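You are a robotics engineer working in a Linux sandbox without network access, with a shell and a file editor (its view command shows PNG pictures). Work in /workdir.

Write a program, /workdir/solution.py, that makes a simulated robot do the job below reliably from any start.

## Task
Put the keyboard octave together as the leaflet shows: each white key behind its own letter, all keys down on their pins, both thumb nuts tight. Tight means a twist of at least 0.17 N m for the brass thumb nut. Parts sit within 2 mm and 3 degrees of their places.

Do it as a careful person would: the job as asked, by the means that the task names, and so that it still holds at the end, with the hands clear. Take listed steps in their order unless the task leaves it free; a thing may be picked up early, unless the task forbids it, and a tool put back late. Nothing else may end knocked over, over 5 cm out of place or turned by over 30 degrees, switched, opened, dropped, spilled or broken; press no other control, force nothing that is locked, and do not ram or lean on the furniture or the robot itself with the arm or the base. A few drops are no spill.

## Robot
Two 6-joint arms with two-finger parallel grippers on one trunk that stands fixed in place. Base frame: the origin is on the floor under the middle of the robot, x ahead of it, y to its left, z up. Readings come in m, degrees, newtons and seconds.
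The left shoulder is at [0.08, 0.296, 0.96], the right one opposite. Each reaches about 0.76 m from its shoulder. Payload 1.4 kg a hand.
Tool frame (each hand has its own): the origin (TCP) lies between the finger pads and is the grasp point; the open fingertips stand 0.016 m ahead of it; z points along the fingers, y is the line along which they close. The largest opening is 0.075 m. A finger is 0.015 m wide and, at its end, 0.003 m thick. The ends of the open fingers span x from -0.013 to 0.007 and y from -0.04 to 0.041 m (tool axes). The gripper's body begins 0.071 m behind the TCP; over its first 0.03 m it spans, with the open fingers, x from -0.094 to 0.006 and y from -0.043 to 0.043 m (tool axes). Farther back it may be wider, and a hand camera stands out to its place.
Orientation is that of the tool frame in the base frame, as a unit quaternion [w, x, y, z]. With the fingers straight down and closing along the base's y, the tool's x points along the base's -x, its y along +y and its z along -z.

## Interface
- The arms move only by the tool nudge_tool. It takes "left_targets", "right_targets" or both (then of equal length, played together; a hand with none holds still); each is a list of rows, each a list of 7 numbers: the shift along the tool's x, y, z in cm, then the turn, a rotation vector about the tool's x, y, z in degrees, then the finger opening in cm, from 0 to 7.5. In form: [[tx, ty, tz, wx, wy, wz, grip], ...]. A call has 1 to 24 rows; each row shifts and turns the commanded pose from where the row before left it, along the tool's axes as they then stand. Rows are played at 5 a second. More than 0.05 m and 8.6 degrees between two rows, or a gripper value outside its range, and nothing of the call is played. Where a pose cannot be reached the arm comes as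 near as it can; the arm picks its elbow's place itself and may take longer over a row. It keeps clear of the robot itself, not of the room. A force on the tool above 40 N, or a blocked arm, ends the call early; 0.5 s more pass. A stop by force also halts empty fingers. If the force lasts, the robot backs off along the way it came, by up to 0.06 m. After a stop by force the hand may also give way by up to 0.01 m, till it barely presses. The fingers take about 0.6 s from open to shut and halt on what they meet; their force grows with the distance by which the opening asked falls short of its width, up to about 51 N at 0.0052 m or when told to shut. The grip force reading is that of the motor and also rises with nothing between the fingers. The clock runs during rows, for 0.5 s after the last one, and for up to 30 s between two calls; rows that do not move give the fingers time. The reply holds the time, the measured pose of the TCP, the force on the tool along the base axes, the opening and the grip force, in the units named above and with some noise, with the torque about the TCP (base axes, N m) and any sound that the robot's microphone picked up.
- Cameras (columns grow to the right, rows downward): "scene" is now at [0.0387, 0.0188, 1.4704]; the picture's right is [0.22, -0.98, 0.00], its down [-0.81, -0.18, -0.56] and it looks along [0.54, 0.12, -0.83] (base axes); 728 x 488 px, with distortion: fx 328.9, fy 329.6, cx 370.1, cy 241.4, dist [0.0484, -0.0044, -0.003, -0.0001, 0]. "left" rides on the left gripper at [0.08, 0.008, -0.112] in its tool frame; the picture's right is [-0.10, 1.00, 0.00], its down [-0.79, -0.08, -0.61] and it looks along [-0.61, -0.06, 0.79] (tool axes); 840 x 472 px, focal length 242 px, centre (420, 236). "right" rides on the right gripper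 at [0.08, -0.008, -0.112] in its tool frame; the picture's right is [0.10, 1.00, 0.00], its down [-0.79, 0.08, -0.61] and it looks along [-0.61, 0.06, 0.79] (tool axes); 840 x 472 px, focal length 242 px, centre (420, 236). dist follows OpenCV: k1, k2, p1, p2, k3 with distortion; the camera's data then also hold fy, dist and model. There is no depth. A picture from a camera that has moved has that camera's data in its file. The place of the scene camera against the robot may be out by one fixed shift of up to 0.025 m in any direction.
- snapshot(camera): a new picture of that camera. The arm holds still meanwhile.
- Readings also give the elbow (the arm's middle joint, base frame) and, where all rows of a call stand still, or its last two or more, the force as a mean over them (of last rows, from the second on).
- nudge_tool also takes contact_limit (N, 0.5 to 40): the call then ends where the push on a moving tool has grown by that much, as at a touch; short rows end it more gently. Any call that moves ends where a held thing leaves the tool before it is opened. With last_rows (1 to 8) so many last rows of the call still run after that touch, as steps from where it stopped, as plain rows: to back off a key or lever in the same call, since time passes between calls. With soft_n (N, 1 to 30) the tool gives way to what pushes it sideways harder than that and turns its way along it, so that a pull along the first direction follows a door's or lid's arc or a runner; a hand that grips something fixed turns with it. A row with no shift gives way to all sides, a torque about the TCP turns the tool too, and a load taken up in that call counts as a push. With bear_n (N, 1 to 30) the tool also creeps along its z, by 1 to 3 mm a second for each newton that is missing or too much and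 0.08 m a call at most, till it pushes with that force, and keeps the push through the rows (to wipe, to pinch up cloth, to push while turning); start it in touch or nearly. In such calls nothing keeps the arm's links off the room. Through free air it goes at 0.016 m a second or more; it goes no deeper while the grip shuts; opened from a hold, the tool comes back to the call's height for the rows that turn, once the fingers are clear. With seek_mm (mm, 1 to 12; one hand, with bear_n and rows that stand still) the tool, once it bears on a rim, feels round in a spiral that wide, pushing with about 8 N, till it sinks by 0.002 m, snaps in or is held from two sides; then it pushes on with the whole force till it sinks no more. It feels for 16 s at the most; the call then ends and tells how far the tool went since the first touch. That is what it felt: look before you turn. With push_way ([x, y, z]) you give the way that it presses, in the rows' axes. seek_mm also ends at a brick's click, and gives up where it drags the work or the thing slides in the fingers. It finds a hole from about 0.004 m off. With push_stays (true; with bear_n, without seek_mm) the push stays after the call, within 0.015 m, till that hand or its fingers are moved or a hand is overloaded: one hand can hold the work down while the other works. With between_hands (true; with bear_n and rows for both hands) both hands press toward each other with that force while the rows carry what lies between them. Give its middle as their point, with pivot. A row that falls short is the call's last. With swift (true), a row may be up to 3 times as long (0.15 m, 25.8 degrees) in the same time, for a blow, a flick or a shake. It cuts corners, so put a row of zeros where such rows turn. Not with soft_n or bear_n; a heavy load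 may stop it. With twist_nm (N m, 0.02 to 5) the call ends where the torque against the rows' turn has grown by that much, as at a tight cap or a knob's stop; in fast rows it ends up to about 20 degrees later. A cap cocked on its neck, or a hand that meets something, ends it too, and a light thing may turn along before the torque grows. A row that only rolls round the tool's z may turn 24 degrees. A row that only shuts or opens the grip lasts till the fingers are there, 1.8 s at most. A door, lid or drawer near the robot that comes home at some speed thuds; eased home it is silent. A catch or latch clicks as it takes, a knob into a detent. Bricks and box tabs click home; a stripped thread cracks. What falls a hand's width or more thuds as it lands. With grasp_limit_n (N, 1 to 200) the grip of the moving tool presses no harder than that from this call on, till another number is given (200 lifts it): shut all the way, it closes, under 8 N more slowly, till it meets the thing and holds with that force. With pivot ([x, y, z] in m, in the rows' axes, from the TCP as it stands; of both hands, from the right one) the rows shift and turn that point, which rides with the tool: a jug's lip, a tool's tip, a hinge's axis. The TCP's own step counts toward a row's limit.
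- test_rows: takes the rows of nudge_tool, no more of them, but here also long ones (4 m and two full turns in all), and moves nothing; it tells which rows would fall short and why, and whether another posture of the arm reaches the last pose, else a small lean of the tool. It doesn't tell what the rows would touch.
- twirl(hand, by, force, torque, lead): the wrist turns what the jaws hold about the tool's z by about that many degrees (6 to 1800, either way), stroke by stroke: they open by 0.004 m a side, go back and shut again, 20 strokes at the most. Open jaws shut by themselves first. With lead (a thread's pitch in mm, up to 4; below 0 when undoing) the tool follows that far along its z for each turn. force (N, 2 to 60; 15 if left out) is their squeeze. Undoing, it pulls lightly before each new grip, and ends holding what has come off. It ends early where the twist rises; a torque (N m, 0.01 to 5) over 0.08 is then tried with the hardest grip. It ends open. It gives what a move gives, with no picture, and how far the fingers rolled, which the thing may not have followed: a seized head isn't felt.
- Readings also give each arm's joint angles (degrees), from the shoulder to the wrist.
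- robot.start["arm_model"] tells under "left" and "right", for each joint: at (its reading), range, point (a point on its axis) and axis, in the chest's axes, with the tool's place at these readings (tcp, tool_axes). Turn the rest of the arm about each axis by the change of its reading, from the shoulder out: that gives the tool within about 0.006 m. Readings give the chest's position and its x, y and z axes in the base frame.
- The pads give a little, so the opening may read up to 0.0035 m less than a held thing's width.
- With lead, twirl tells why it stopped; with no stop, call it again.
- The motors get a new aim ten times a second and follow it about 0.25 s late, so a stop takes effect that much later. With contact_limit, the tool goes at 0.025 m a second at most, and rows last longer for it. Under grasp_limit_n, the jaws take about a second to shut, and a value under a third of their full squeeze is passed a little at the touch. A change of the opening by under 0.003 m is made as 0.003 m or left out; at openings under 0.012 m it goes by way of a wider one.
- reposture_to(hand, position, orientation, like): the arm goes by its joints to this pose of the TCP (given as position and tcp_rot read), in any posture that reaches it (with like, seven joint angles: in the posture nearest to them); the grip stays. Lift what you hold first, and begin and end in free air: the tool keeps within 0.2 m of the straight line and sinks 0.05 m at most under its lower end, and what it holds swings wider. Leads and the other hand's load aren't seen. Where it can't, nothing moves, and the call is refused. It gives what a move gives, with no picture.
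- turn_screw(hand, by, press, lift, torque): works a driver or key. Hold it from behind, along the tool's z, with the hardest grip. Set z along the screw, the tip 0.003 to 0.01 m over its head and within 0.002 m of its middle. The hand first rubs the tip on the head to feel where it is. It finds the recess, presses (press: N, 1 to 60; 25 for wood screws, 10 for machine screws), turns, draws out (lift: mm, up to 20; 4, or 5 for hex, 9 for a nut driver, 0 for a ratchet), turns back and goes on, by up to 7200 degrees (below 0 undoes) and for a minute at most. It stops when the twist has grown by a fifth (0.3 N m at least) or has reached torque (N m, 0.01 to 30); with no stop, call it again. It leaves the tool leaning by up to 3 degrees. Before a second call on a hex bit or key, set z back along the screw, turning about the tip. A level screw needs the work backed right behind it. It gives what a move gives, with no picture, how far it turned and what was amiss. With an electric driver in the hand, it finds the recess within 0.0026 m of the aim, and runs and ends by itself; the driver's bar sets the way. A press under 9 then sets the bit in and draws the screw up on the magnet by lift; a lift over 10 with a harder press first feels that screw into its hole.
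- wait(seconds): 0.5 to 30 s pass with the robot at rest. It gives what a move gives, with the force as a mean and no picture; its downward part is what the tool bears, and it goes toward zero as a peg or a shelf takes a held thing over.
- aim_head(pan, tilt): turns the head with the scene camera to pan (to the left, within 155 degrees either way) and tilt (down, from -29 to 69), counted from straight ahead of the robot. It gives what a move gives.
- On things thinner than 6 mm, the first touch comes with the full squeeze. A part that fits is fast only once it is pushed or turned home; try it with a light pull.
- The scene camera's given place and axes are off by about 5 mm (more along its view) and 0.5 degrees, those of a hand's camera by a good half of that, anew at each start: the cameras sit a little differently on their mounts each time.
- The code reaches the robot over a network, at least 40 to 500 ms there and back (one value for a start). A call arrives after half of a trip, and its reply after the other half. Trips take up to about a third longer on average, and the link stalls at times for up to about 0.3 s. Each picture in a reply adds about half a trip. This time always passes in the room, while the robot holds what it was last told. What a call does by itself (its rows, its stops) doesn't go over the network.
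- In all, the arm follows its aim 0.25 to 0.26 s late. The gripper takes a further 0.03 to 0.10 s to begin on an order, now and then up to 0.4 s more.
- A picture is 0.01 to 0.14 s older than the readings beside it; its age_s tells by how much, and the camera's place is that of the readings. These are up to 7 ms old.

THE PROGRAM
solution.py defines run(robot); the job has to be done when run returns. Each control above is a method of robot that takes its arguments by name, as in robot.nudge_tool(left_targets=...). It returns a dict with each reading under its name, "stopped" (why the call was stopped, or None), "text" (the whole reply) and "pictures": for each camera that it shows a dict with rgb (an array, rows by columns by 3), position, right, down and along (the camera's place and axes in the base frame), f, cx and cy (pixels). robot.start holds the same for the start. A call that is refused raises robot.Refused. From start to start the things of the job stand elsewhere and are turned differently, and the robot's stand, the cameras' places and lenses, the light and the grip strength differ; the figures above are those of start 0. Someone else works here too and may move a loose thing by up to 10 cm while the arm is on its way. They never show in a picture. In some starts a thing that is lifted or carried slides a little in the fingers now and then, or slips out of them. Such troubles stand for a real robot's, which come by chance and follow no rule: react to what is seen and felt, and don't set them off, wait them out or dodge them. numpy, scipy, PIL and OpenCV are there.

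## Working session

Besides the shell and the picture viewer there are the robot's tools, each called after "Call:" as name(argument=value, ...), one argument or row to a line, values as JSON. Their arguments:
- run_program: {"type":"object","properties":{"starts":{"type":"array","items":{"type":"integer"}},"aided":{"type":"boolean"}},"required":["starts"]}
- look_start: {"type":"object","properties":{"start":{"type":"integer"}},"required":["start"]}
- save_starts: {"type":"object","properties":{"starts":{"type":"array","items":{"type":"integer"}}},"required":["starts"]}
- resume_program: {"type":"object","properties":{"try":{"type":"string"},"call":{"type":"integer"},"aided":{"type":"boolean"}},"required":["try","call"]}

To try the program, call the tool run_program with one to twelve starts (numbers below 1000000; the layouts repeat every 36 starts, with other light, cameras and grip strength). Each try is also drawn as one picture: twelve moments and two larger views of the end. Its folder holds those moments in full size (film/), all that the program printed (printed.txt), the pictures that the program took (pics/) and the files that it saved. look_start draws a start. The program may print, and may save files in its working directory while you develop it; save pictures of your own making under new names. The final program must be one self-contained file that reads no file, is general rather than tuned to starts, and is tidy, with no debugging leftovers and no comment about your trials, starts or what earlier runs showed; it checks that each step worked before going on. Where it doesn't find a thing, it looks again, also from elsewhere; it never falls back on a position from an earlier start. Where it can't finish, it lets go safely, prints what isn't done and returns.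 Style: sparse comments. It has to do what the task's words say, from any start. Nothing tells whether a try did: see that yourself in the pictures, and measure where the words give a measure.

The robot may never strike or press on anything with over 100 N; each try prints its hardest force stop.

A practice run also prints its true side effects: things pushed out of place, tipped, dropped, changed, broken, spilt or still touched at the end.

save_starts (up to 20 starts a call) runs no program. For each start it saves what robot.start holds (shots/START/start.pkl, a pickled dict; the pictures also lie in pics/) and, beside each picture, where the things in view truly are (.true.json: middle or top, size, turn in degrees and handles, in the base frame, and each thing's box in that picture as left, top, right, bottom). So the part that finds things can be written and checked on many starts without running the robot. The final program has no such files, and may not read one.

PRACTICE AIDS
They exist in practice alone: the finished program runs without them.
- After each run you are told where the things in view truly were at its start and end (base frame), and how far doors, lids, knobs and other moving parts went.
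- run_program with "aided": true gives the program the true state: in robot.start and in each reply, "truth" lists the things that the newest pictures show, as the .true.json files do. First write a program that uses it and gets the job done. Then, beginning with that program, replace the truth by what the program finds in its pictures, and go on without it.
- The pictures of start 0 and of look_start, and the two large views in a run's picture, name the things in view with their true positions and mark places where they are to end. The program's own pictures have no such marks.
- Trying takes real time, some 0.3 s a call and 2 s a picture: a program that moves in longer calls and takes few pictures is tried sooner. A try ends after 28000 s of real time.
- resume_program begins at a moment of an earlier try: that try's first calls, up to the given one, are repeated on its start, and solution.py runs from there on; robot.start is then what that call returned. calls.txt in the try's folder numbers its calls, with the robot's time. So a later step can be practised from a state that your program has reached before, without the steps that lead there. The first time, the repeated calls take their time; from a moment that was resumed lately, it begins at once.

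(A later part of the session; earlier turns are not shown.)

```bash
cd /workdir && ls && wc -l src/*.py && mkdir -p bak/c035 && cp src/*.py bak/c035/ && cat src/j_job.py | head -520
```

```text
bak
dev
pics
runs
shots
solution.py
src
start0
   174 src/a_geo.py
   178 src/b_shapes.py
   266 src/c_vis.py
    92 src/d_kin.py
   263 src/e_arm.py
   110 src/f_see.py
   319 src/g_plan.py
   298 src/h_map.py
   786 src/j_job.py
  2486 total


# ---------------------------------------------------------------- the job

TIP = np.array([6.0, 0.0, 17.0])
PARKED = np.array([-78.0, 6.0, 92.0, 70.0, 90.0, 0.0])
OUTLOOKS = [(-30, 0, 150, 0, 15, 75), (-50, 40, 130, -25, 25, 30), (-60, -40, 130, 25, 5, 75), (-20, 20, 125, -10, 35, 14),
            (-70, 0, 170, 40, 10, 50), (-50, 0, 130, -40, 10, 75)]
IN_HAND = np.r_[2.0, 0.5, 2.0, np.radians([0.5, 2.0, 0.5])]
DETOURS = [(0, 0), (0, 0), (-0.9, 0), (0.9, 0), (0, 0.8), (0, -0.8), (-1.8, 0), (1.8, 0), (-1, 1), (1, -1), (-1, -1), (1, 1)]
ON_STUDS = ("cheek", "rail", "nut")
RASTER = np.c_[np.interp(range(44), [0, 5, 36, 43], [0, 1, -1, 0]), np.r_[np.resize([1, 1, 1, -1, -1, -1], 42), 0, 0]]
STROKE_PACE = np.array([2.0, 2.5, 4.0, 7.0, 9.0, 16.0])
NUT_GAP, THREAD, TWIST = 40.0, 1.0, 0.32
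NEAREST = 450.0  # x to which the frame is drawn
STUD_OFFSET = 0.65  # mm by which a stud lies nearer and farther out than it seems when only the keys beside it show


class Mislaid(Trouble):
    """A thing is not where it was thought to be."""


class Absent(Mislaid):
    """A part that was fitted doesn't show on its seat."""


def flat(t):
    """The nearest pose that lies level on the table."""
    return shift(*t[:2, 3], TABLE) @ turn(z=heading(t))


def fitting(kind):
    """The part's first hole, a point at its other end, the heights at which these meet something,
    and the height at which the fingers let go."""
    if kind == "cheek":
        return (0, 0, 0), (DOWEL_X - STUD_X, 0, 0), STUD_TOP - BOARD, 18.5, 11.5
    if kind == "rail":
        return (-STUD_Y, 0, 0), (STUD_Y, 0, 0), STUD_TOP - CHEEK_TOP, STUD_TOP - CHEEK_TOP, 3.0
    if kind == "nut":
        return (0, 0, 0), (0, 0, 0), STUD_TOP - RAIL_TOP, 0.0, 0.0
    return (0, 0, 0), (-75 if kind == "black" else -120, 0, 0), PIN_TOP - FELT, 16.0, 6.8 if kind == "F" else 0.5


class Hand(Arm):
    """An arm at work on the bench."""

    def __init__(self, robot, name, bench):
        super().__init__(robot, name)
        self.bench, self.parked, self.frame_fix = bench, False, EYE
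        self.target = self.held = self.grasp = self.origin = None

    def points(self):
        out = hand_points(self, max(self.opening, self.grip))
        return out if self.held is None else np.vstack([out, apply(self.held.local, hull_points(self.held.kind))])

    def travel(self, goal):
        """Goes to a pose or to joint readings, raised by the shoulder as far as it takes to clear everything."""
        end = goal if goal.ndim == 1 else self.joints(goal, 1.0)
        if end is None:
            raise Trouble(f"the {self.name} arm can't reach its goal")
        relief, points, lift = self.bench.relief(), self.points(), np.zeros(6)
        way = np.linspace(self.q, end, 30)
        while lift[1] > -24 and relief.room(np.array([self.model(q + lift) for q in way]), points, 2).min() < 10:
            lift[1] -= 1.5
        self.parked, self.load = False, np.zeros(6)
        self.swing(*([way[0] + lift, end + lift, end] if lift.any() else [end]))
        self.check_hold()

    def park(self):
        if not self.parked:
            self.swing(self.q - [0, np.clip((980 - self.pose[2, 3]) / 8, 0, 22), 0, 0, 0, 0], PARKED)
            self.parked = True

    def widest(self, goal, openings):
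        """The first of these openings at which the hand has room at a pose."""
        relief = self.bench.relief(self.target)
        return next((o for o in openings if relief.room(goal[None], hand_points(self, o + 3))[0] > 0), openings[-1])

    def calibrate(self):
        """Learns the errors of the arm and its camera from pictures of the fingers and the bare frame."""
        frame, shots, sights, agreeing = self.bench.frame, [], [], 0
        centre = frame.world[:3, 3]
        bearing = np.degrees(np.arctan2(*(centre - self.chain.points[0])[1::-1]))
        for x, y, z, yaw, tilt, opening in OUTLOOKS:
            goals = (shift(*centre) @ turn(z=0.6 * bearing) @ shift(x - back, y, z) @ grip_axes(yaw, tilt) for back in range(0, 300, 20))
            end = next((q for q in map(self.joints, goals) if q is not None), None)
            if end is not None:
                self.grip, self.parked = opening, False
                self.swing(end)
                shots.append((*self.look((20, 4)), self.q, self.opening))
        if len(shots) < 4:
            raise Trouble("the frame is out of reach")
        fit_mount(self, [(shot[0], shot[4]) for shot in shots])
        for view, tool, hand, q, _ in shots:
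            tool.local = tool.prior = self.model(q)
            find_hand(view, tool, frame, [hand], (17, 3.2) if len(sights) < 2 else (5, 1.2))
            fit([(view, [frame], [hand])], (2, 1.5, 1.5))
            if frame.score > 0.7:
                sights.append((q, tool))
                agreeing = fit_arm(self, sights)
        self.park()
        if agreeing < 4:
            raise Mislaid(f"the {self.name} camera doesn't make out the frame")

    def locate(self, part, reach):
        """Looks at a part on the table and ties the arm's model to it. It is False if the part lies in another way."""
        view, tool, hand = self.look()
        tool.sigma, expected = None, part.middle
        seen, as_thought = recognise(view, part, reach, [hand, self.bench.frame])
        if seen.score < (0.75 if seen.kind in TIPPED else 0.6) or seen.seen < 12:
            self.bench.doubts.append(expected)
            raise Mislaid(f"the {describe(part.kind)} is not where it was")
        error = shift(*expected - seen.middle)
        self.fix, part.local, part.kind, part.shape = error @ self.fix, error @ seen.local, seen.kind, seen.shape
        if part.kind in TIPPED:
            self.bench.fallen.add(base(part.kind))
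        if part.kind in LETTERS and view.shows(apply(seen.world, [(DOT_X, 0, 17)]), [hand])[0]:
            misses = hue_misses(view, seen, LETTERS)
            if misses[LETTERS.index(part.kind)] > misses.min() + 10:
                raise Mislaid(f"the {describe(part.kind)} has another key's dot")
        return as_thought

    def pick(self, part, grasp):
        """Takes a part from the table. It is False if the part turns out to lie in another way."""
        goal, self.fix, self.target = part.world @ grasp.pose, EYE, part
        self.grip = self.widest(shift(z=35) @ goal, [60, 45, grasp.width + 12])
        self.travel(shift(z=40) @ goal)
        if not self.locate(part, 15):
            return False
        self.grip = self.widest(part.world @ grasp.pose, grasp.width + np.array([20, 15, 10]))
        self.move(shift(z=max(16, 32 - grasp.tip)) @ part.world @ grasp.pose, pace=15)
        self.locate(part, 4)
        goal = part.world @ grasp.pose
        self.move(shift(z=12) @ goal, goal, pace=8)
        self.settle(goal, TIP, (2, 1.5, 0.9, 1.5, 1.5, 1.5), tries=6)
        self.squeeze(0)
        x, _, z = (inv(self.pose @ inv(grasp.pose)) @ part.world)[:3, 3]
        self.bench.loose.remove(part)
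        self.held, self.grasp = Part(part.kind, inv(grasp.pose) @ shift(x, 0, z)), grasp
        self.origin = part.world, self.fix
        self.check_hold()
        self.rise(30)
        self.held.merit = 1.0
        self.find_held(*self.look())
        if abs((grasp.pose @ self.held.local)[2, 3]) > 5.5:
            raise Mislaid(f"the {describe(part.kind)} sits badly in the fingers")
        return True

    def grips(self):
        return abs(self.opening + 1 - self.grasp.width) < 3

    def lose(self):
        """Notes that the held part has left the fingers, and may lie on any face."""
        self.bench.fallen.add(base(self.held.kind))
        self.held = None

    def check_hold(self):
        if self.held is not None and not self.grips():
            name = describe(self.held.kind)
            self.lose()
            raise Mislaid(f"the {name} is not between the fingers")

    def find_held(self, view, tool, hand, least=0.45):
        """Finds how the part lies in the fingers, and searches if it has slid.

        A black key merges with the dark slot under it, so its first sighting stands till its front has plainly moved."""
        self.check_hold()
        held, sigma, found, screens = self.held, tool.sigma, [], [hand, self.bench.frame]
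        dark, firm = held.kind == "black", 0.01 if held.parent else np.array([0.35, 1, 0.35, 1, 0.4, 1])
        held.parent, tool.sigma, front = tool, None, [(-76.5, 0, 0), (-71.5, 0, 27.8)]
        x, _, z, _, pitch, _ = twist(self.grasp.pose @ held.local)
        start, before = inv(self.grasp.pose) @ untwist(np.array([x, 0, z, 0, pitch, 0])), view.pixels(apply(held.world, front))
        for reach, handicap in ((0, 0), (6, 0.035), (22, 0.08)):
            held.local, held.sigma = (held.local, IN_HAND * firm) if dark and not reach else (start, IN_HAND)
            held.prior = held.local
            if reach:
                find(view, held, [], screens, [(reach, 1.25), (0, 0), (0.6 * reach, 1.5), (0, 0), (reach, 2), (0, 0)])
                moved = np.abs(view.pixels(apply(held.world, front)) - before)[:, 1].min() > 2.5
                handicap += dark * (0.06 if moved else 0.4)
            else:
                fit([(view, [held], screens)], (3, 2, 1.5))
            found.append((held.score - handicap, held.local))
            if reach and max(score for score, _ in found) > 0.85 * held.merit:
                break
        held.score, held.local = max(found, key=lambda item: item[0])
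        held.merit, tool.sigma = max(held.score, 0.9 * held.merit), sigma
        if held.score < least - 0.1 * dark:
            raise Trouble(f"the {describe(held.kind)} can't be made out in the fingers")

    def let_go(self):
        self.held = None
        self.relax()
        self.squeeze(self.grasp.width + 5)
        self.rise(36, 10)

    def touch_down(self, place, push):
        """Lowers the held part to a pose on the table, aiming deeper by push. It tells the pose that it has then."""
        self.travel(shift(z=35) @ place @ inv(self.held.local))
        self.find_held(*self.look(), least=0.0)
        goal, middle = place @ inv(self.held.local), apply(self.held.local, middle_of(self.held.kind))
        self.move(shift(z=12) @ goal, pace=10)
        self.settle(shift(z=12) @ goal, middle, (2, 2, 3, 1, 1, 1), tries=5)
        self.move(shift(z=-push) @ goal, pace=5, learn=False)
        return self.pose @ self.held.local

    def set_down(self, place, anyhow=False):
        kind, lying = self.held.kind, self.touch_down(place, 4)
        if apply(lying, middle_of(kind))[2] > TABLE + 7.5 and not anyhow:
            self.bench.ground = self.bench.ground & ~footprint(Part(kind, place))
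            raise Mislaid(f"something lies where the {describe(kind)} was to go")
        self.bench.loose.append(Part(kind, flat(lying)))
        self.let_go()

    def turn_over(self, place):
        """Leans a tipped part on its next face, and draws the lower finger out from under it."""
        kind, lying = self.held.kind, self.touch_down(place, 9)
        self.bench.loose.append(Part(righted(kind), flat(lying @ inv(leaning(kind)))))
        tool = self.pose
        self.lose()
        self.squeeze(self.grasp.width + 5)
        self.move(shift(*unit(tool[:3, 2] * [1, 1, 0]) * -20 * abs(tool[2, 1])) @ tool, pace=4, learn=False)
        self.rise(45, 10)

    def hand_over(self, taker, place, grasp, rest):
        """Holds a tipped key upright in the air, till the other hand has it by its sides and can lay it to rest."""
        kind, self.fix = self.held.kind, EYE
        self.travel(place @ inv(self.held.local))
        self.settle(place @ inv(self.held.local), TIP, (5, 5, 5, 2, 2, 2), tries=4)
        self.find_held(*self.look(), least=0.0)
        goal = self.pose @ self.held.local @ RESTS[kind] @ grasp.pose
        taker.grip, taker.grasp, taker.origin = 36, grasp, (rest, EYE)
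        try:
            taker.travel(shift(z=50) @ goal)
            taker.move(goal, pace=8)
            taker.settle(goal, TIP, (2, 1.5, 1.5, 2, 2, 2), tries=5)
            taker.squeeze(0)
            if not taker.grips():
                raise Mislaid("the black key doesn't pass from hand to hand")
        except Trouble:
            taker.withdraw()
            taker.park()
            raise
        self.held, taker.held = None, Part(base(kind), inv(grasp.pose))
        taker.held.merit = 1.0
        self.squeeze(self.grasp.width + 20)
        self.move(self.pose @ shift(z=-85), pace=10)
        self.park()
        taker.find_held(*taker.look(), least=0.0)
        taker.set_down(rest)

    def withdraw(self):
        """Lays what is held where it came from, and takes the open fingers clear."""
        if self.held is not None and self.grips():
            self.rise(np.clip(TABLE + 85 - (self.pose @ self.held.local)[2, 3], 1, 70), 8)
            place, self.fix = self.origin
            self.set_down(place, True)
        elif not self.parked:
            if self.held is not None:
                self.lose()
            self.squeeze(max(self.grip, self.opening + 6))
            self.rise(40)

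    def drag(self, part, first, last):
        """Draws a part nearer with the shut fingers on its top."""
        self.grip, self.fix, self.target = 50, EYE, part
        spot = apply(inv(part.world) @ first, TIP)
        self.travel(shift(z=30) @ first)
        if not self.locate(part, 15):
            return
        first = shift(*apply(part.world, spot) - apply(first, TIP)) @ first
        self.squeeze(0)
        self.move(shift(z=6) @ first, pace=10)
        self.settle(shift(z=6) @ first, TIP, (2, 2, 2, 3, 3, 3), tries=5)
        self.move(shift(z=-8) @ first, pace=6, learn=False)
        self.follow([self.joints(shift(z=-8) @ between(first, last, s), 0.0) for s in paces(first, last, 10, True)], learn=False)
        self.rise(35)

    def sight(self, wide=False, screens=()):
        """Looks at the frame and what is held, and ties the arm's model to the frame."""
        view, tool, hand = self.look((4.0, 0.8) if wide else (2.0, 0.4))
        frame, guess, found = self.bench.frame, tool.local, []
        screens = [hand, *screens] + ([] if self.held is None else [Node(self.held.local, self.held.shape, tool, margin=1.0)])
        for reach in (0, 7.5, 15)[wide:]:
            seen = Node(frame.world, frame.shape, sigma=np.r_[3, 3, 3, np.radians([0.5, 0.5, 1])])
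            tool.local, tool.sigma, sigma = guess, None, tool.sigma
            if reach:
                find(view, seen, [], screens, [(reach, 1.25), (reach, 1.25), (4, 2), (0, 0), (0, 0), (reach / 6, 1.2)])
            tool.local = tool.prior = frame.world @ inv(seen.world) @ guess
            tool.sigma, bodies = sigma, self.bench.bodies()
            fit([(view, bodies, screens)], (4, 2.5, 1.5, 1.5))
            found.append((np.average([b.score for b in bodies], weights=[b.seen + 0.01 for b in bodies]), tool.local))
            if found[-1][0] > (0.78 if reach else 0.87):
                break
        frame.score, tool.local = max(found, key=lambda item: item[0])
        if frame.score < 0.6:
            raise Mislaid("the frame is not where it was")
        self.frame_fix = self.fix = tool.local @ inv(self.pose) @ self.fix
        if self.held is not None:
            self.find_held(view, tool, hand)
        return view, hand

    def align(self, place, point, scale, glide=False, rounds=5):
        """Brings a point of the held part to where it is when the part has this pose."""
        for _ in range(rounds):
            goal, at = place @ inv(self.held.local), apply(self.held.local, point)
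            if np.abs(self.miss(goal, at, scale, glide)[0]).max() < 1.3:
                return
            if np.abs(self.miss(goal, at, (3, 3, 4, 2.5, 2.5, 2.5))[0]).max() > 1:
                self.move(goal, pace=6, learn=False)
            self.settle(goal, at, scale, glide, 2 * rounds)
            self.sight()

    def spot(self, point, seat):
        """How far a point of the held part is from its place."""
        return apply(inv(seat) @ self.pose @ self.held.local, point) - point

    def outward(self, place):
        return unit((place[:3, 3] - self.chain.points[0]) * [1, 1, 0])

    def work_down(self, place, hole, end=None):
        """Lowers the held part to a pose, and rubs it about under a light push while one of its holes catches."""
        rub, bias, point, outward = [], np.zeros(3), apply(place, hole), self.outward(place @ shift(*hole))
        for size in (-4, 5, -6, -6, 0):
            goal = shift(*bias) @ place @ inv(self.held.local)
            self.follow(self.path([goal], 2.5) + self.reachable([move @ goal for move in rub]), learn=False)
            self.sight()
            spot = self.spot(hole, place)
            if spot[2] > 2.8:
                bias = np.clip(bias - place[:3, :2] @ np.clip(1.5 * spot[:2], -2, 2), -4, 4) * [1, 1, 0]
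                rub = [shift(*size * slow * outward + 3.2 * fast * np.cross(UP, outward)) for slow, fast in RASTER]
            elif end is not None and self.spot(end, place)[2] > 2.8:
                bias *= 0.5
                rub = [shift(*size / 2 * slow * place[:3, 0]) @ about(point, turn(z=1.3 * fast)) for slow, fast in RASTER]
            else:
                return True
        return False

    def thread(self, seat):
        """Gets the held part's first hole over its pin."""
        kind = self.held.kind
        hole, _, meets, _, _ = fitting(kind)
        lean, depth = about(hole, turn(y=-3.0 * (kind == "rail"))), 8.5 if kind == "nut" else 5.0
        self.fix = self.frame_fix
        self.travel(seat @ shift(z=meets + 14) @ lean @ inv(self.held.local))
        self.sight(wide=True)
        for x, y in DETOURS:
            arc, touch = self.arc(apply(self.held.local, hole)), seat @ shift(x, y, meets) @ lean
            self.align(shift(*arc * 3 / arc[2]) @ touch, hole, (0.5, 0.42, 1.2, 1.2, 1.2, 0.7), True)
            self.dip(apply(self.held.local, hole), seat[2, 3] + meets - 3)
            if kind in ON_STUDS:
                self.work_down(shift(z=-depth) @ touch, hole)
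            else:
                if self.spot(hole, seat)[2] < meets - 0.8:
                    self.lower(shift(z=-depth) @ touch @ inv(self.held.local), apply(self.held.local, hole), 1.5, 6)
                self.sight()
            spot = self.spot(hole, seat)
            if spot[2] < meets - depth + (2.8 if kind == "nut" else 2.5) and np.abs(spot[:2]).max() < 4:
                return
            self.move(shift(z=4.5) @ touch @ inv(self.held.local), pace=5, learn=False)
            self.sight()
        raise Trouble(f"the {describe(kind)} doesn't go onto its pin")

    def pass_ledge(self, seat, detour, hole, end=None):
        """Works the held part past the shoulders of its studs. A part that has caught is first lifted and aimed anew."""
        ledge, aimed = SHANK_TOP - (inv(self.bench.frame.world) @ seat)[2, 3], detour @ seat
        if max(self.spot(point, seat)[2] for point in (hole, end or hole)) < ledge - 3.2:
            return True
        if detour[:2, 3].any():
            self.move(aimed @ shift(z=ledge + 3) @ inv(self.held.local), pace=5, learn=False)
            self.sight()
            self.align(aimed @ shift(z=ledge + 3), hole, (0.7, 0.5, 1.5, 1.0, 1.0, 0.5), rounds=2)
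        return self.work_down(aimed @ shift(z=ledge - 6), hole, end)

    def seat(self, seat):
        """Turns the threaded part about its pin till it is in line, and lowers it."""
        kind = self.held.kind
        hole, end, _, meets, rest = fitting(kind)
        length = end[0] - hole[0]
        lean = shift(z=-8) @ about(hole, turn(y=-2.4)) if kind == "rail" else EYE
        for side, inward in ((0, 0), (0, 1), (0.7, 2), (-0.7, -0.5), (1.4, 1.5), (-1.4, 0.5)):
            nearer = shift(*-inward * self.outward(seat))
            if kind == "cheek" and not self.pass_ledge(seat, nearer, hole):
                continue
            x, y, _ = np.clip(self.spot(hole, seat), -1.2, 1.2) * (kind != "rail")
            lined = seat @ shift(x, y) @ about(hole, turn(z=np.degrees((side - y) / length)))
            if self.spot(end, seat)[2] > meets - 2.5 or kind not in ON_STUDS:
                self.align(lined @ shift(z=meets + 2.5) @ lean, hole, (1.6, 1.0, 1.5, 1.3, 1.0, np.degrees(0.5 / abs(length))), rounds=3)
            if kind in ON_STUDS and self.spot(end, seat)[2] > meets - 4 and not self.work_down(lined @ shift(z=meets - 6), hole, end):
                continue
            if kind == "rail" and not self.pass_ledge(lined, nearer, hole, end):
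                continue
            if self.spot(hole, seat)[2] > rest + 2:
                self.lower(lined @ shift(z=rest) @ inv(self.held.local), apply(self.held.local, hole), push=3 if kind == "cheek" else 9)
                self.sight()
            if max(self.spot(hole, seat)[2], self.spot(end, seat)[2]) < {"cheek": 14.8, "F": 9.8}.get(kind, 7.5):
                return
        raise Trouble(f"the {describe(kind)} doesn't go down")

    def insert(self, seat):
        kind = self.held.kind
        side = np.sign((inv(self.bench.frame.world) @ seat)[1, 3])
        aimed = seat @ shift(-STUD_OFFSET, STUD_OFFSET * side) if kind == "cheek" else seat
        self.thread(aimed)
        if kind != "nut":
            self.seat(aimed)

    def inspect(self, kind, seat, wide=False):
        """The pose of the part fitted last against its seat."""
        part, seated, others = Part(kind, seat), Part(kind, seat), self.bench.bodies()[:-1]
        part.sigma, seated.sigma = np.r_[1, 1, 4, np.radians([1, 3, 1])], 2 * PLAY
        view, hand = self.sight(wide, [Node(seat, part.shape, margin=3.0)])
        fit([(view, [seated], others + [hand])], (2, 1.5))
        find(view, part, others, [hand], [(0, 0), (0, 0), (10, 1), (0, 0), (5, 1), (0, 0)])
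        if seated.score > part.score - {"nut": 0.0, "black": 0.16}.get(kind, 0.1):
            part = seated
        lying = inv(seat) @ part.world
        if part.score < 0.5 or lying[2, 3] < -4:
            raise Absent(f"the {describe(kind)} is not on its seat")
        return lying

    def press(self, point):
        """Pushes down on a point with the shut fingers."""
        yaw = heading(self.bench.frame.world)
        ways = [(aside, tilt) for aside in (0, -20, 20, -40, 40) for tilt in range(12, 50, 6)]
        goals = np.array([finger_pose(*point, yaw + aside, tilt) for aside, tilt in ways])
        goal = goals[np.argmin(strain(self, goals, 0) + [abs(aside) / 60 + tilt / 40 for aside, tilt in ways])]
        self.travel(shift(z=30) @ goal)
        self.sight(wide=True)
        self.squeeze(0)
        self.move(shift(z=16) @ goal, pace=12)
        self.settle(shift(z=16) @ goal, TIP, (2, 1, 2, 3, 3, 3), tries=6)
        self.move(shift(z=-16) @ goal, pace=5, learn=False)
        self.move(shift(z=36) @ goal, pace=12)

    def confirm(self, kind, seat):
        """Makes sure that the part fitted last is down, and presses it if it isn't."""
        hole, end = fitting(kind)[:2]
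        self.grip, self.fix, wide = 60, self.frame_fix, self.parked
        if wide:
            self.travel(shift(z=np.random.default_rng().uniform(25, 40)) @ seat @ self.grasp.pose)
        for attempt in range(4):
            self.squeeze(60)
            heights = apply(self.inspect(kind, seat, wide), [hole, end])[:, 2]
            if heights.max() < (2.0 if kind in ON_STUDS else 1.5) + 0.5 * attempt:
                return
            spot = np.add(hole, np.subtract(end, hole) * (0.3 if heights[0] > heights[1] else 0.6))
            self.press(apply(seat, (*spot[:2], np.vstack(SHAPES[kind].corners)[:, 2].max())))
        raise Trouble(f"the {describe(kind)} stays up")

    def span(self, seat, grasp, relief):
        """The widest range of turns about a stud that the hand can make with this grasp, from its counterclockwise end."""
        turns = np.arange(110, -111, -5)
        tools = np.array([seat @ turn(z=a) @ grasp.pose for a in turns])
        free = np.minimum(self.slack(tools), self.slack(shift(z=30) @ tools)) > 6
        free &= relief.room(shift(z=8) @ tools, hand_points(self, NUT_GAP)) > 0
        runs = np.split(turns, np.nonzero(np.diff(free))[0] + 1)[int(not free[0])::2]
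        return max(runs, key=len, default=turns[:1])

    def stroke(self, place, first, last, haste, **options):
        """Turns the hand about the upright axis of a place, as fast as the joints keep to it."""
        turns = np.linspace(first, last, int(abs(last - first) / 4) + 2)
        path = np.array(self.reachable([place @ turn(z=a) @ self.grasp.pose for a in turns]))
        rows = np.r_[0, np.cumsum(np.abs(np.diff(path, axis=0) / STROKE_PACE).max(1)) / haste]
        count = int(rows[-1]) + 2
        marks = np.r_[0.4, np.arange(1.0, count), count - np.array([0.45, 0.12, 0])] / count * rows[-1]
        self.follow(np.array([np.interp(marks, rows, q) for q in path.T]).T, False, swift=True, **options)

    def twist_at(self, place):
        """The clockwise twist about the upright axis of a place, with the friction of the joints."""
        return self.moment[2] + np.cross((self.pose - place)[:3, 3] / 1000, self.force)[2]

    def wrench(self, place, last, idle):
        """Turns the held nut on in small steps, and tells how much twist it has taken beyond the idle one."""
        now, felt = heading(inv(place) @ self.pose @ inv(self.grasp.pose)), [0.0, 0.0]
        for angle in np.arange(now - 2.5, max(last, now - 45), -2.5):
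            q, onward = self.reachable([place @ turn(z=a) @ self.grasp.pose for a in (angle, angle - 1)])
            self.play([self.lead(q, np.sign(onward - q))] * 4)
            felt = sorted(felt + [(self.twist_at(place) - idle) * self.grips()])
            if felt[-2] > TWIST:
                break
        self.relax()
        return felt[-2]

    def spin(self, place, first, last, haste, idle):
        """One stroke with the held nut. It is False if the twist has cut it short."""
        try:
            self.stroke(place, first, last, haste, twist_nm=0.25)
        except Stopped:
            return False
        idle.append(self.twist_at(place))
        return True

    def tighten(self, seat, grasp, first, last):
        """Turns a nut down stroke by stroke, till it lies on the rail and has taken the twist in two grips running."""
        self.grasp, self.grip, self.fix, idle = grasp, NUT_GAP, self.frame_fix, [0.1]
        self.travel(seat @ shift(z=28) @ turn(z=first) @ grasp.pose)
        height = self.inspect("nut", seat, True)[2, 3]
        self.move(seat @ shift(z=height + 2) @ turn(z=first) @ grasp.pose, pace=10)
        astray, firm = False, 0
        for count in range(int(10 * 360 / (first - last))):
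            if count % 4 == 0 or astray or firm:
                height = self.inspect("nut", seat)[2, 3]
            place = seat @ shift(z=max(height - 0.5, 1.5))
            self.settle(place @ turn(z=first) @ grasp.pose, TIP, (1.8, 1.8, 1.5, 2, 2, 6), tries=3 + 3 * firm)
            self.squeeze(0)
            if not self.grips():
                raise Mislaid("the thumb nut is not between the fingers")
            if firm or not self.spin(place, first, last, 1.0 if height > 1.2 else 0.75, idle):
                firm = firm + 1 if self.wrench(place, last, np.median(idle)) > 0.75 * TWIST else 0
            reached = inv(place) @ self.pose @ inv(grasp.pose)
            self.squeeze(NUT_GAP)
            if firm > 1 and height < 0.2 + 0.4 * firm:
                return self.rise(36)
            if firm > 4:
                raise Trouble("the thumb nut jams before it is down")
            astray = np.linalg.norm(reached[:2, 3]) > 2.5
            height = max(height - (first - heading(reached)) / 360 * THREAD, 0)
            self.stroke(place @ shift(z=1.5), heading(reached), first, 1.4)
        raise Trouble("the thumb nut doesn't get tight")
```

```bash
cd /workdir && sed -n 520,790p src/j_job.py
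```

```text
    def pull_frame(self, goal):
        """Slides the bare frame to a pose, holding it by two of its front pins."""
        frame, self.fix = self.bench.frame, self.frame_fix
        grasp = self.grasp = pinch(self, [frame.world, goal])[1]
        self.grip = 62
        self.travel(shift(z=45) @ frame.world @ grasp.pose)
        self.sight(wide=True)
        self.move(shift(z=14) @ frame.world @ grasp.pose, pace=10)
        self.sight()
        self.move(frame.world @ grasp.pose, pace=6)
        self.settle(frame.world @ grasp.pose, TIP, (1.5, 1.5, 0.8, 2, 2, 1.5))
        self.squeeze(0)
        if self.grips():
            self.haul(goal @ inv(frame.world) @ self.pose)
        self.squeeze(62)
        self.rise(45)


def pinch(arm, places):
    """The cost and the grasp with which an arm holds the frame best at all these places."""
    grasps = [Grasp(-48.5, FELT + 1.8, tilt, 50.6) for tilt in range(8, 50, 4)]
    return min(((strain(arm, np.array(places) @ g.pose, g.width).max() + g.cost, g) for g in grasps), key=lambda item: item[0])


def describe(kind):
    names = {"black": "black key", "cheek": "cheek block", "rail": "stop rail", "nut": "thumb nut"}
    return names.get(base(kind), f"key {base(kind)}")


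class Job:
    def __init__(self, robot):
        self.robot, self.bench, self.done, self.absences = robot, Bench(), 0, 0
        self.last, self.failed = None, []
        self.hands = [Hand(robot, name, self.bench) for name in ("left", "right")]

    def only(self, hand):
        for other in self.hands:
            if other is not hand:
                other.park()
        return hand

    def scene(self):
        picture = self.robot.snapshot(camera="scene")["pictures"]["scene"]
        return View(picture, Node(self.bench.head_fix @ camera_pose(picture)))

    def survey(self):
        """Finds the frame and the parts anew."""
        bench, (pan, tilt) = self.bench, self.robot.start["head pan, tilt"]
        self.only(None)
        bench.memory, bench.loose, before = bench.loose, [], bench.frame and bench.frame.world
        for aside in (0, 15, -15):
            if aside:
                self.robot.aim_head(pan=pan + aside, tilt=tilt)
            chart = Chart(self.scene())
            if not bench.find_frame(chart):
                continue
            first = bench.table is None
            if first:
                bench.level(chart.view, [bench.frame])
                bench.find_table(chart)
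            bench.find_parts(chart)
            if first:
                bench.level(chart.view, bench.things(bench.leaflet))
                bench.find_table(chart)
                bench.find_ground(chart)
            if not bench.missing():
                break
        if aside:
            self.robot.aim_head(pan=pan, tilt=tilt)
        if bench.table is None:
            raise Trouble("the frame is not to be seen")
        if before is not None and np.linalg.norm((bench.frame.world - before)[:3, 3]) > 4:
            for hand in self.hands:
                hand.frame_fix = EYE

    def scan(self, kinds):
        """Looks the table over with the hand cameras till parts of these kinds show."""
        for hand, bearing in [(hand, side * angle) for angle in (-25, 0, 20) for hand, side in zip(self.hands, (1, -1))]:
            self.only(hand).fix, hand.grip = EYE, 75
            hand.travel(shift(*hand.chain.points[0][:2], TABLE) @ turn(z=bearing) @ shift(430, 0, 200) @ grip_axes(0, 25))
            view, _, screen = hand.look()
            self.bench.find_parts(Chart(view, [screen]))
            if all(kinds.count(kind) <= sum(base(part.kind) == kind for part in self.bench.loose) for kind in kinds):
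                return True
        return False

    def calibrate(self, hand):
        before = self.bench.frame.world
        self.only(hand).calibrate()
        if not self.bench.find_frame(Chart(self.scene())) or np.linalg.norm((self.bench.frame.world - before)[:3, 3]) > 4:
            raise Mislaid("the frame has been moved")
        return True

    def planner(self, kind, relief, ground, parking=False):
        for hand in self.hands:
            hand.fix = EYE
        holds = [(hand, grasp) for hand in self.hands for grasp in grasps_of(kind)]
        for hand, grasp in holds:
            stages = [stage for other, tried, stage in self.failed if hand is other and np.allclose(grasp.pose, tried)]
            grasp.cost, grasp.seating = grasp.cost + 1.5 * stages.count("pick"), 2.0 * stages.count("seat")
        return Planner(holds, kind, relief, ground, parking)

    def carry(self, part, leg, seat):
        """Does one leg of a part's way, to a resting place or to its seat."""
        _, hand, grasp, part.local, place = leg
        self.failed.append([hand, grasp.pose, "pick"])
        if self.only(hand).pick(part, grasp):
            if place is None:
                self.failed[-1][2] = "seat"
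                self.fit(hand, seat)
            elif place[2, 2] > 0.9:
                hand.set_down(place)
            elif base(part.kind) == "black":
                self.pass_on(hand, place, seat)
            else:
                hand.turn_over(place)
        self.failed.pop()

    def pass_on(self, giver, place, seat):
        taker = next(hand for hand in self.hands if hand is not giver)
        planner = self.planner("black", self.bench.relief(), self.bench.ground, True)
        planner.holds += [(taker, grasp) for grasp in taking_grasps()]
        upright, (costs, rests) = place @ RESTS[giver.held.kind], planner.routes(seat, 2)
        options = [(cost + strain(taker, (upright @ grasp.pose)[None], 0)[0], grasp, rest)
                   for cost, grasp, rest in zip(costs[::-1], taking_grasps()[::-1], rests[::-1])]
        cost, grasp, rest = min(options, key=lambda option: option[0])
        if not np.isfinite(cost):
            raise Trouble("there is no room to lay the black key down")
        giver.hand_over(taker, place, grasp, rest)

    def fit(self, hand, seat):
        options = seat @ alike(hand.held.kind)
        tools = options @ hand.grasp.pose
        seat = options[np.argmin(strain(hand, tools, hand.grasp.width) + hand.stretch(tools))]
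        hand.insert(seat)
        self.bench.count(self.done + 1)
        self.last = hand, inv(self.bench.frame.world) @ seat
        hand.let_go()

    def fit_next(self):
        bench = self.bench
        _, kind, seat = bench.todo[0]
        seat, legs = bench.frame.world @ seat, []
        parts = sorted((part for part in bench.loose if base(part.kind) == kind), key=lambda part: part.middle[0])
        parts = [part for part in parts if part.kind in TIPPED] or parts
        if not parts:
            if self.scan([kind]):
                return
            bench.fallen.add(kind)
            raise Mislaid(f"no {describe(kind)} is to be seen")
        planners = [self.planner(part.kind, bench.relief(part), bench.ground) for part in parts]
        for part, planner in zip(parts, planners):
            leg = planner.carry(part.world, seat)
            legs += [(part, leg)] if leg else []
            if leg and leg[0] < 4:
                break
        if legs:
            return self.carry(*min(legs, key=lambda item: item[1][0]), seat)
        for part, planner in zip(parts, planners):
            way = planner.drag(part.world)
            if way:
                self.only(way[0]).drag(part, *way[1:])
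                return self.survey()
        raise Trouble(f"the {describe(kind)} is out of reach")

    def finish(self):
        """Sees the part fitted last home."""
        (kind, seat), (hand, turned), frame = self.bench.fitted[-1], self.last, self.bench.frame.world
        if kind != "nut":
            return self.only(hand).confirm(kind, frame @ turned)
        relief = self.bench.relief()
        options = [(arm.span(frame @ seat, grasp, relief), arm, grasp) for arm in self.hands for grasp in grasps_of(kind) if grasp.final]
        turns, hand, grasp = max(options, key=lambda option: len(option[0]) - 8 * option[2].cost)
        if len(turns) < 8:
            raise Trouble("the thumb nut is out of reach")
        self.only(hand).tighten(frame @ seat, grasp, turns[0], turns[-1])
        self.survey()

    def advance(self):
        """Takes the next step with the part whose turn it is. It is True once that part is home."""
        if len(self.bench.fitted) == self.done:
            return self.fit_next()
        try:
            self.finish()
        except Absent:
            self.absences += 1
            if self.absences % 2 == 0:
                self.bench.count(self.done)
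            raise
        self.done, self.absences, self.failed = self.done + 1, 0, []
        return True

    def fetch_frame(self):
        """Clears a lane and draws the frame within easy reach of both arms."""
        bench, options = self.bench, []
        here = bench.frame.world
        if here[0, 3] > NEAREST + 15 and bench.missing():
            self.scan([kind for _, kind, _ in bench.todo])
        for x in np.r_[np.arange(NEAREST, here[0, 3] - 15, 6.0), here[0, 3]]:
            goal = Part("frame", shift(x - here[0, 3]) @ here)
            lane = widen(Relief.patch(np.vstack([apply(t, goal.shape.corners[0]) for t in (here, goal.world)])), 6)
            blockers = [p for p in bench.loose if x < here[0, 3] and Relief.sample(lane, p.world[None], hull_points(p.kind))[0].any()]
            if x == here[0, 3] or bench.table[footprint(goal)].all():
                options.append((((x + 10 - NEAREST) / 25) ** 2 + 2 * len(blockers), goal, lane, blockers))
        for _, goal, lane, blockers in sorted(options, key=lambda option: option[0]):
            for part in sorted(blockers, key=lambda item: item.kind != "rail")[:1]:
                seat = next(seat for _, kind, seat in bench.todo if kind == base(part.kind))
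                planner = self.planner(part.kind, bench.relief(part, [goal]), bench.ground & ~widen(lane, 6), True)
                leg = planner.carry(part.world, goal.world @ seat, bench.relief(part))
                if leg:
                    return self.carry(part, leg, goal.world @ seat)
            if not blockers:
                if goal.world[0, 3] == here[0, 3]:
                    return True
                self.only(min(self.hands, key=lambda hand: pinch(hand, [here, goal.world])[0])).pull_frame(goal.world)
                self.survey()
                return bench.frame.world[0, 3] < goal.world[0, 3] + 12

    def persist(self, step, *arguments):
        """Repeats a step till it is done, and looks round again after each trouble."""
        troubles, upset = 0, False
        for _ in range(30):
            try:
                if upset:
                    for hand in self.hands:
                        hand.withdraw()
                    self.survey()
                upset = False
                if step(*arguments):
                    return
            except Trouble as trouble:
                troubles, upset = troubles + 1, True
                if troubles > 8:
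                    raise
                print(f"Looking again: {trouble}.")
        raise Trouble("a step doesn't come to an end")

    def prepare(self):
        for hand in self.hands:
            hand.resume()
        self.survey()
        for hand in self.hands:
            self.persist(self.calibrate, hand)
        self.persist(self.fetch_frame)

    def assemble(self):
        while self.done < len(seats()):
            self.persist(self.advance)
        self.only(None)

    def give_up(self):
        for hand in self.hands:
            for action in (hand.withdraw, hand.withdraw, hand.park):
                with suppress(Trouble):
                    action()


def run(robot):
    job = Job(robot)
    try:
        job.prepare()
        job.assemble()
        print("The keyboard octave is together, and both thumb nuts are tight.")
    except Trouble as trouble:
        job.give_up()
        print(f"Stopped because {trouble}. Not done: {', '.join(name for name, _, _ in seats()[job.done:])}.")
```

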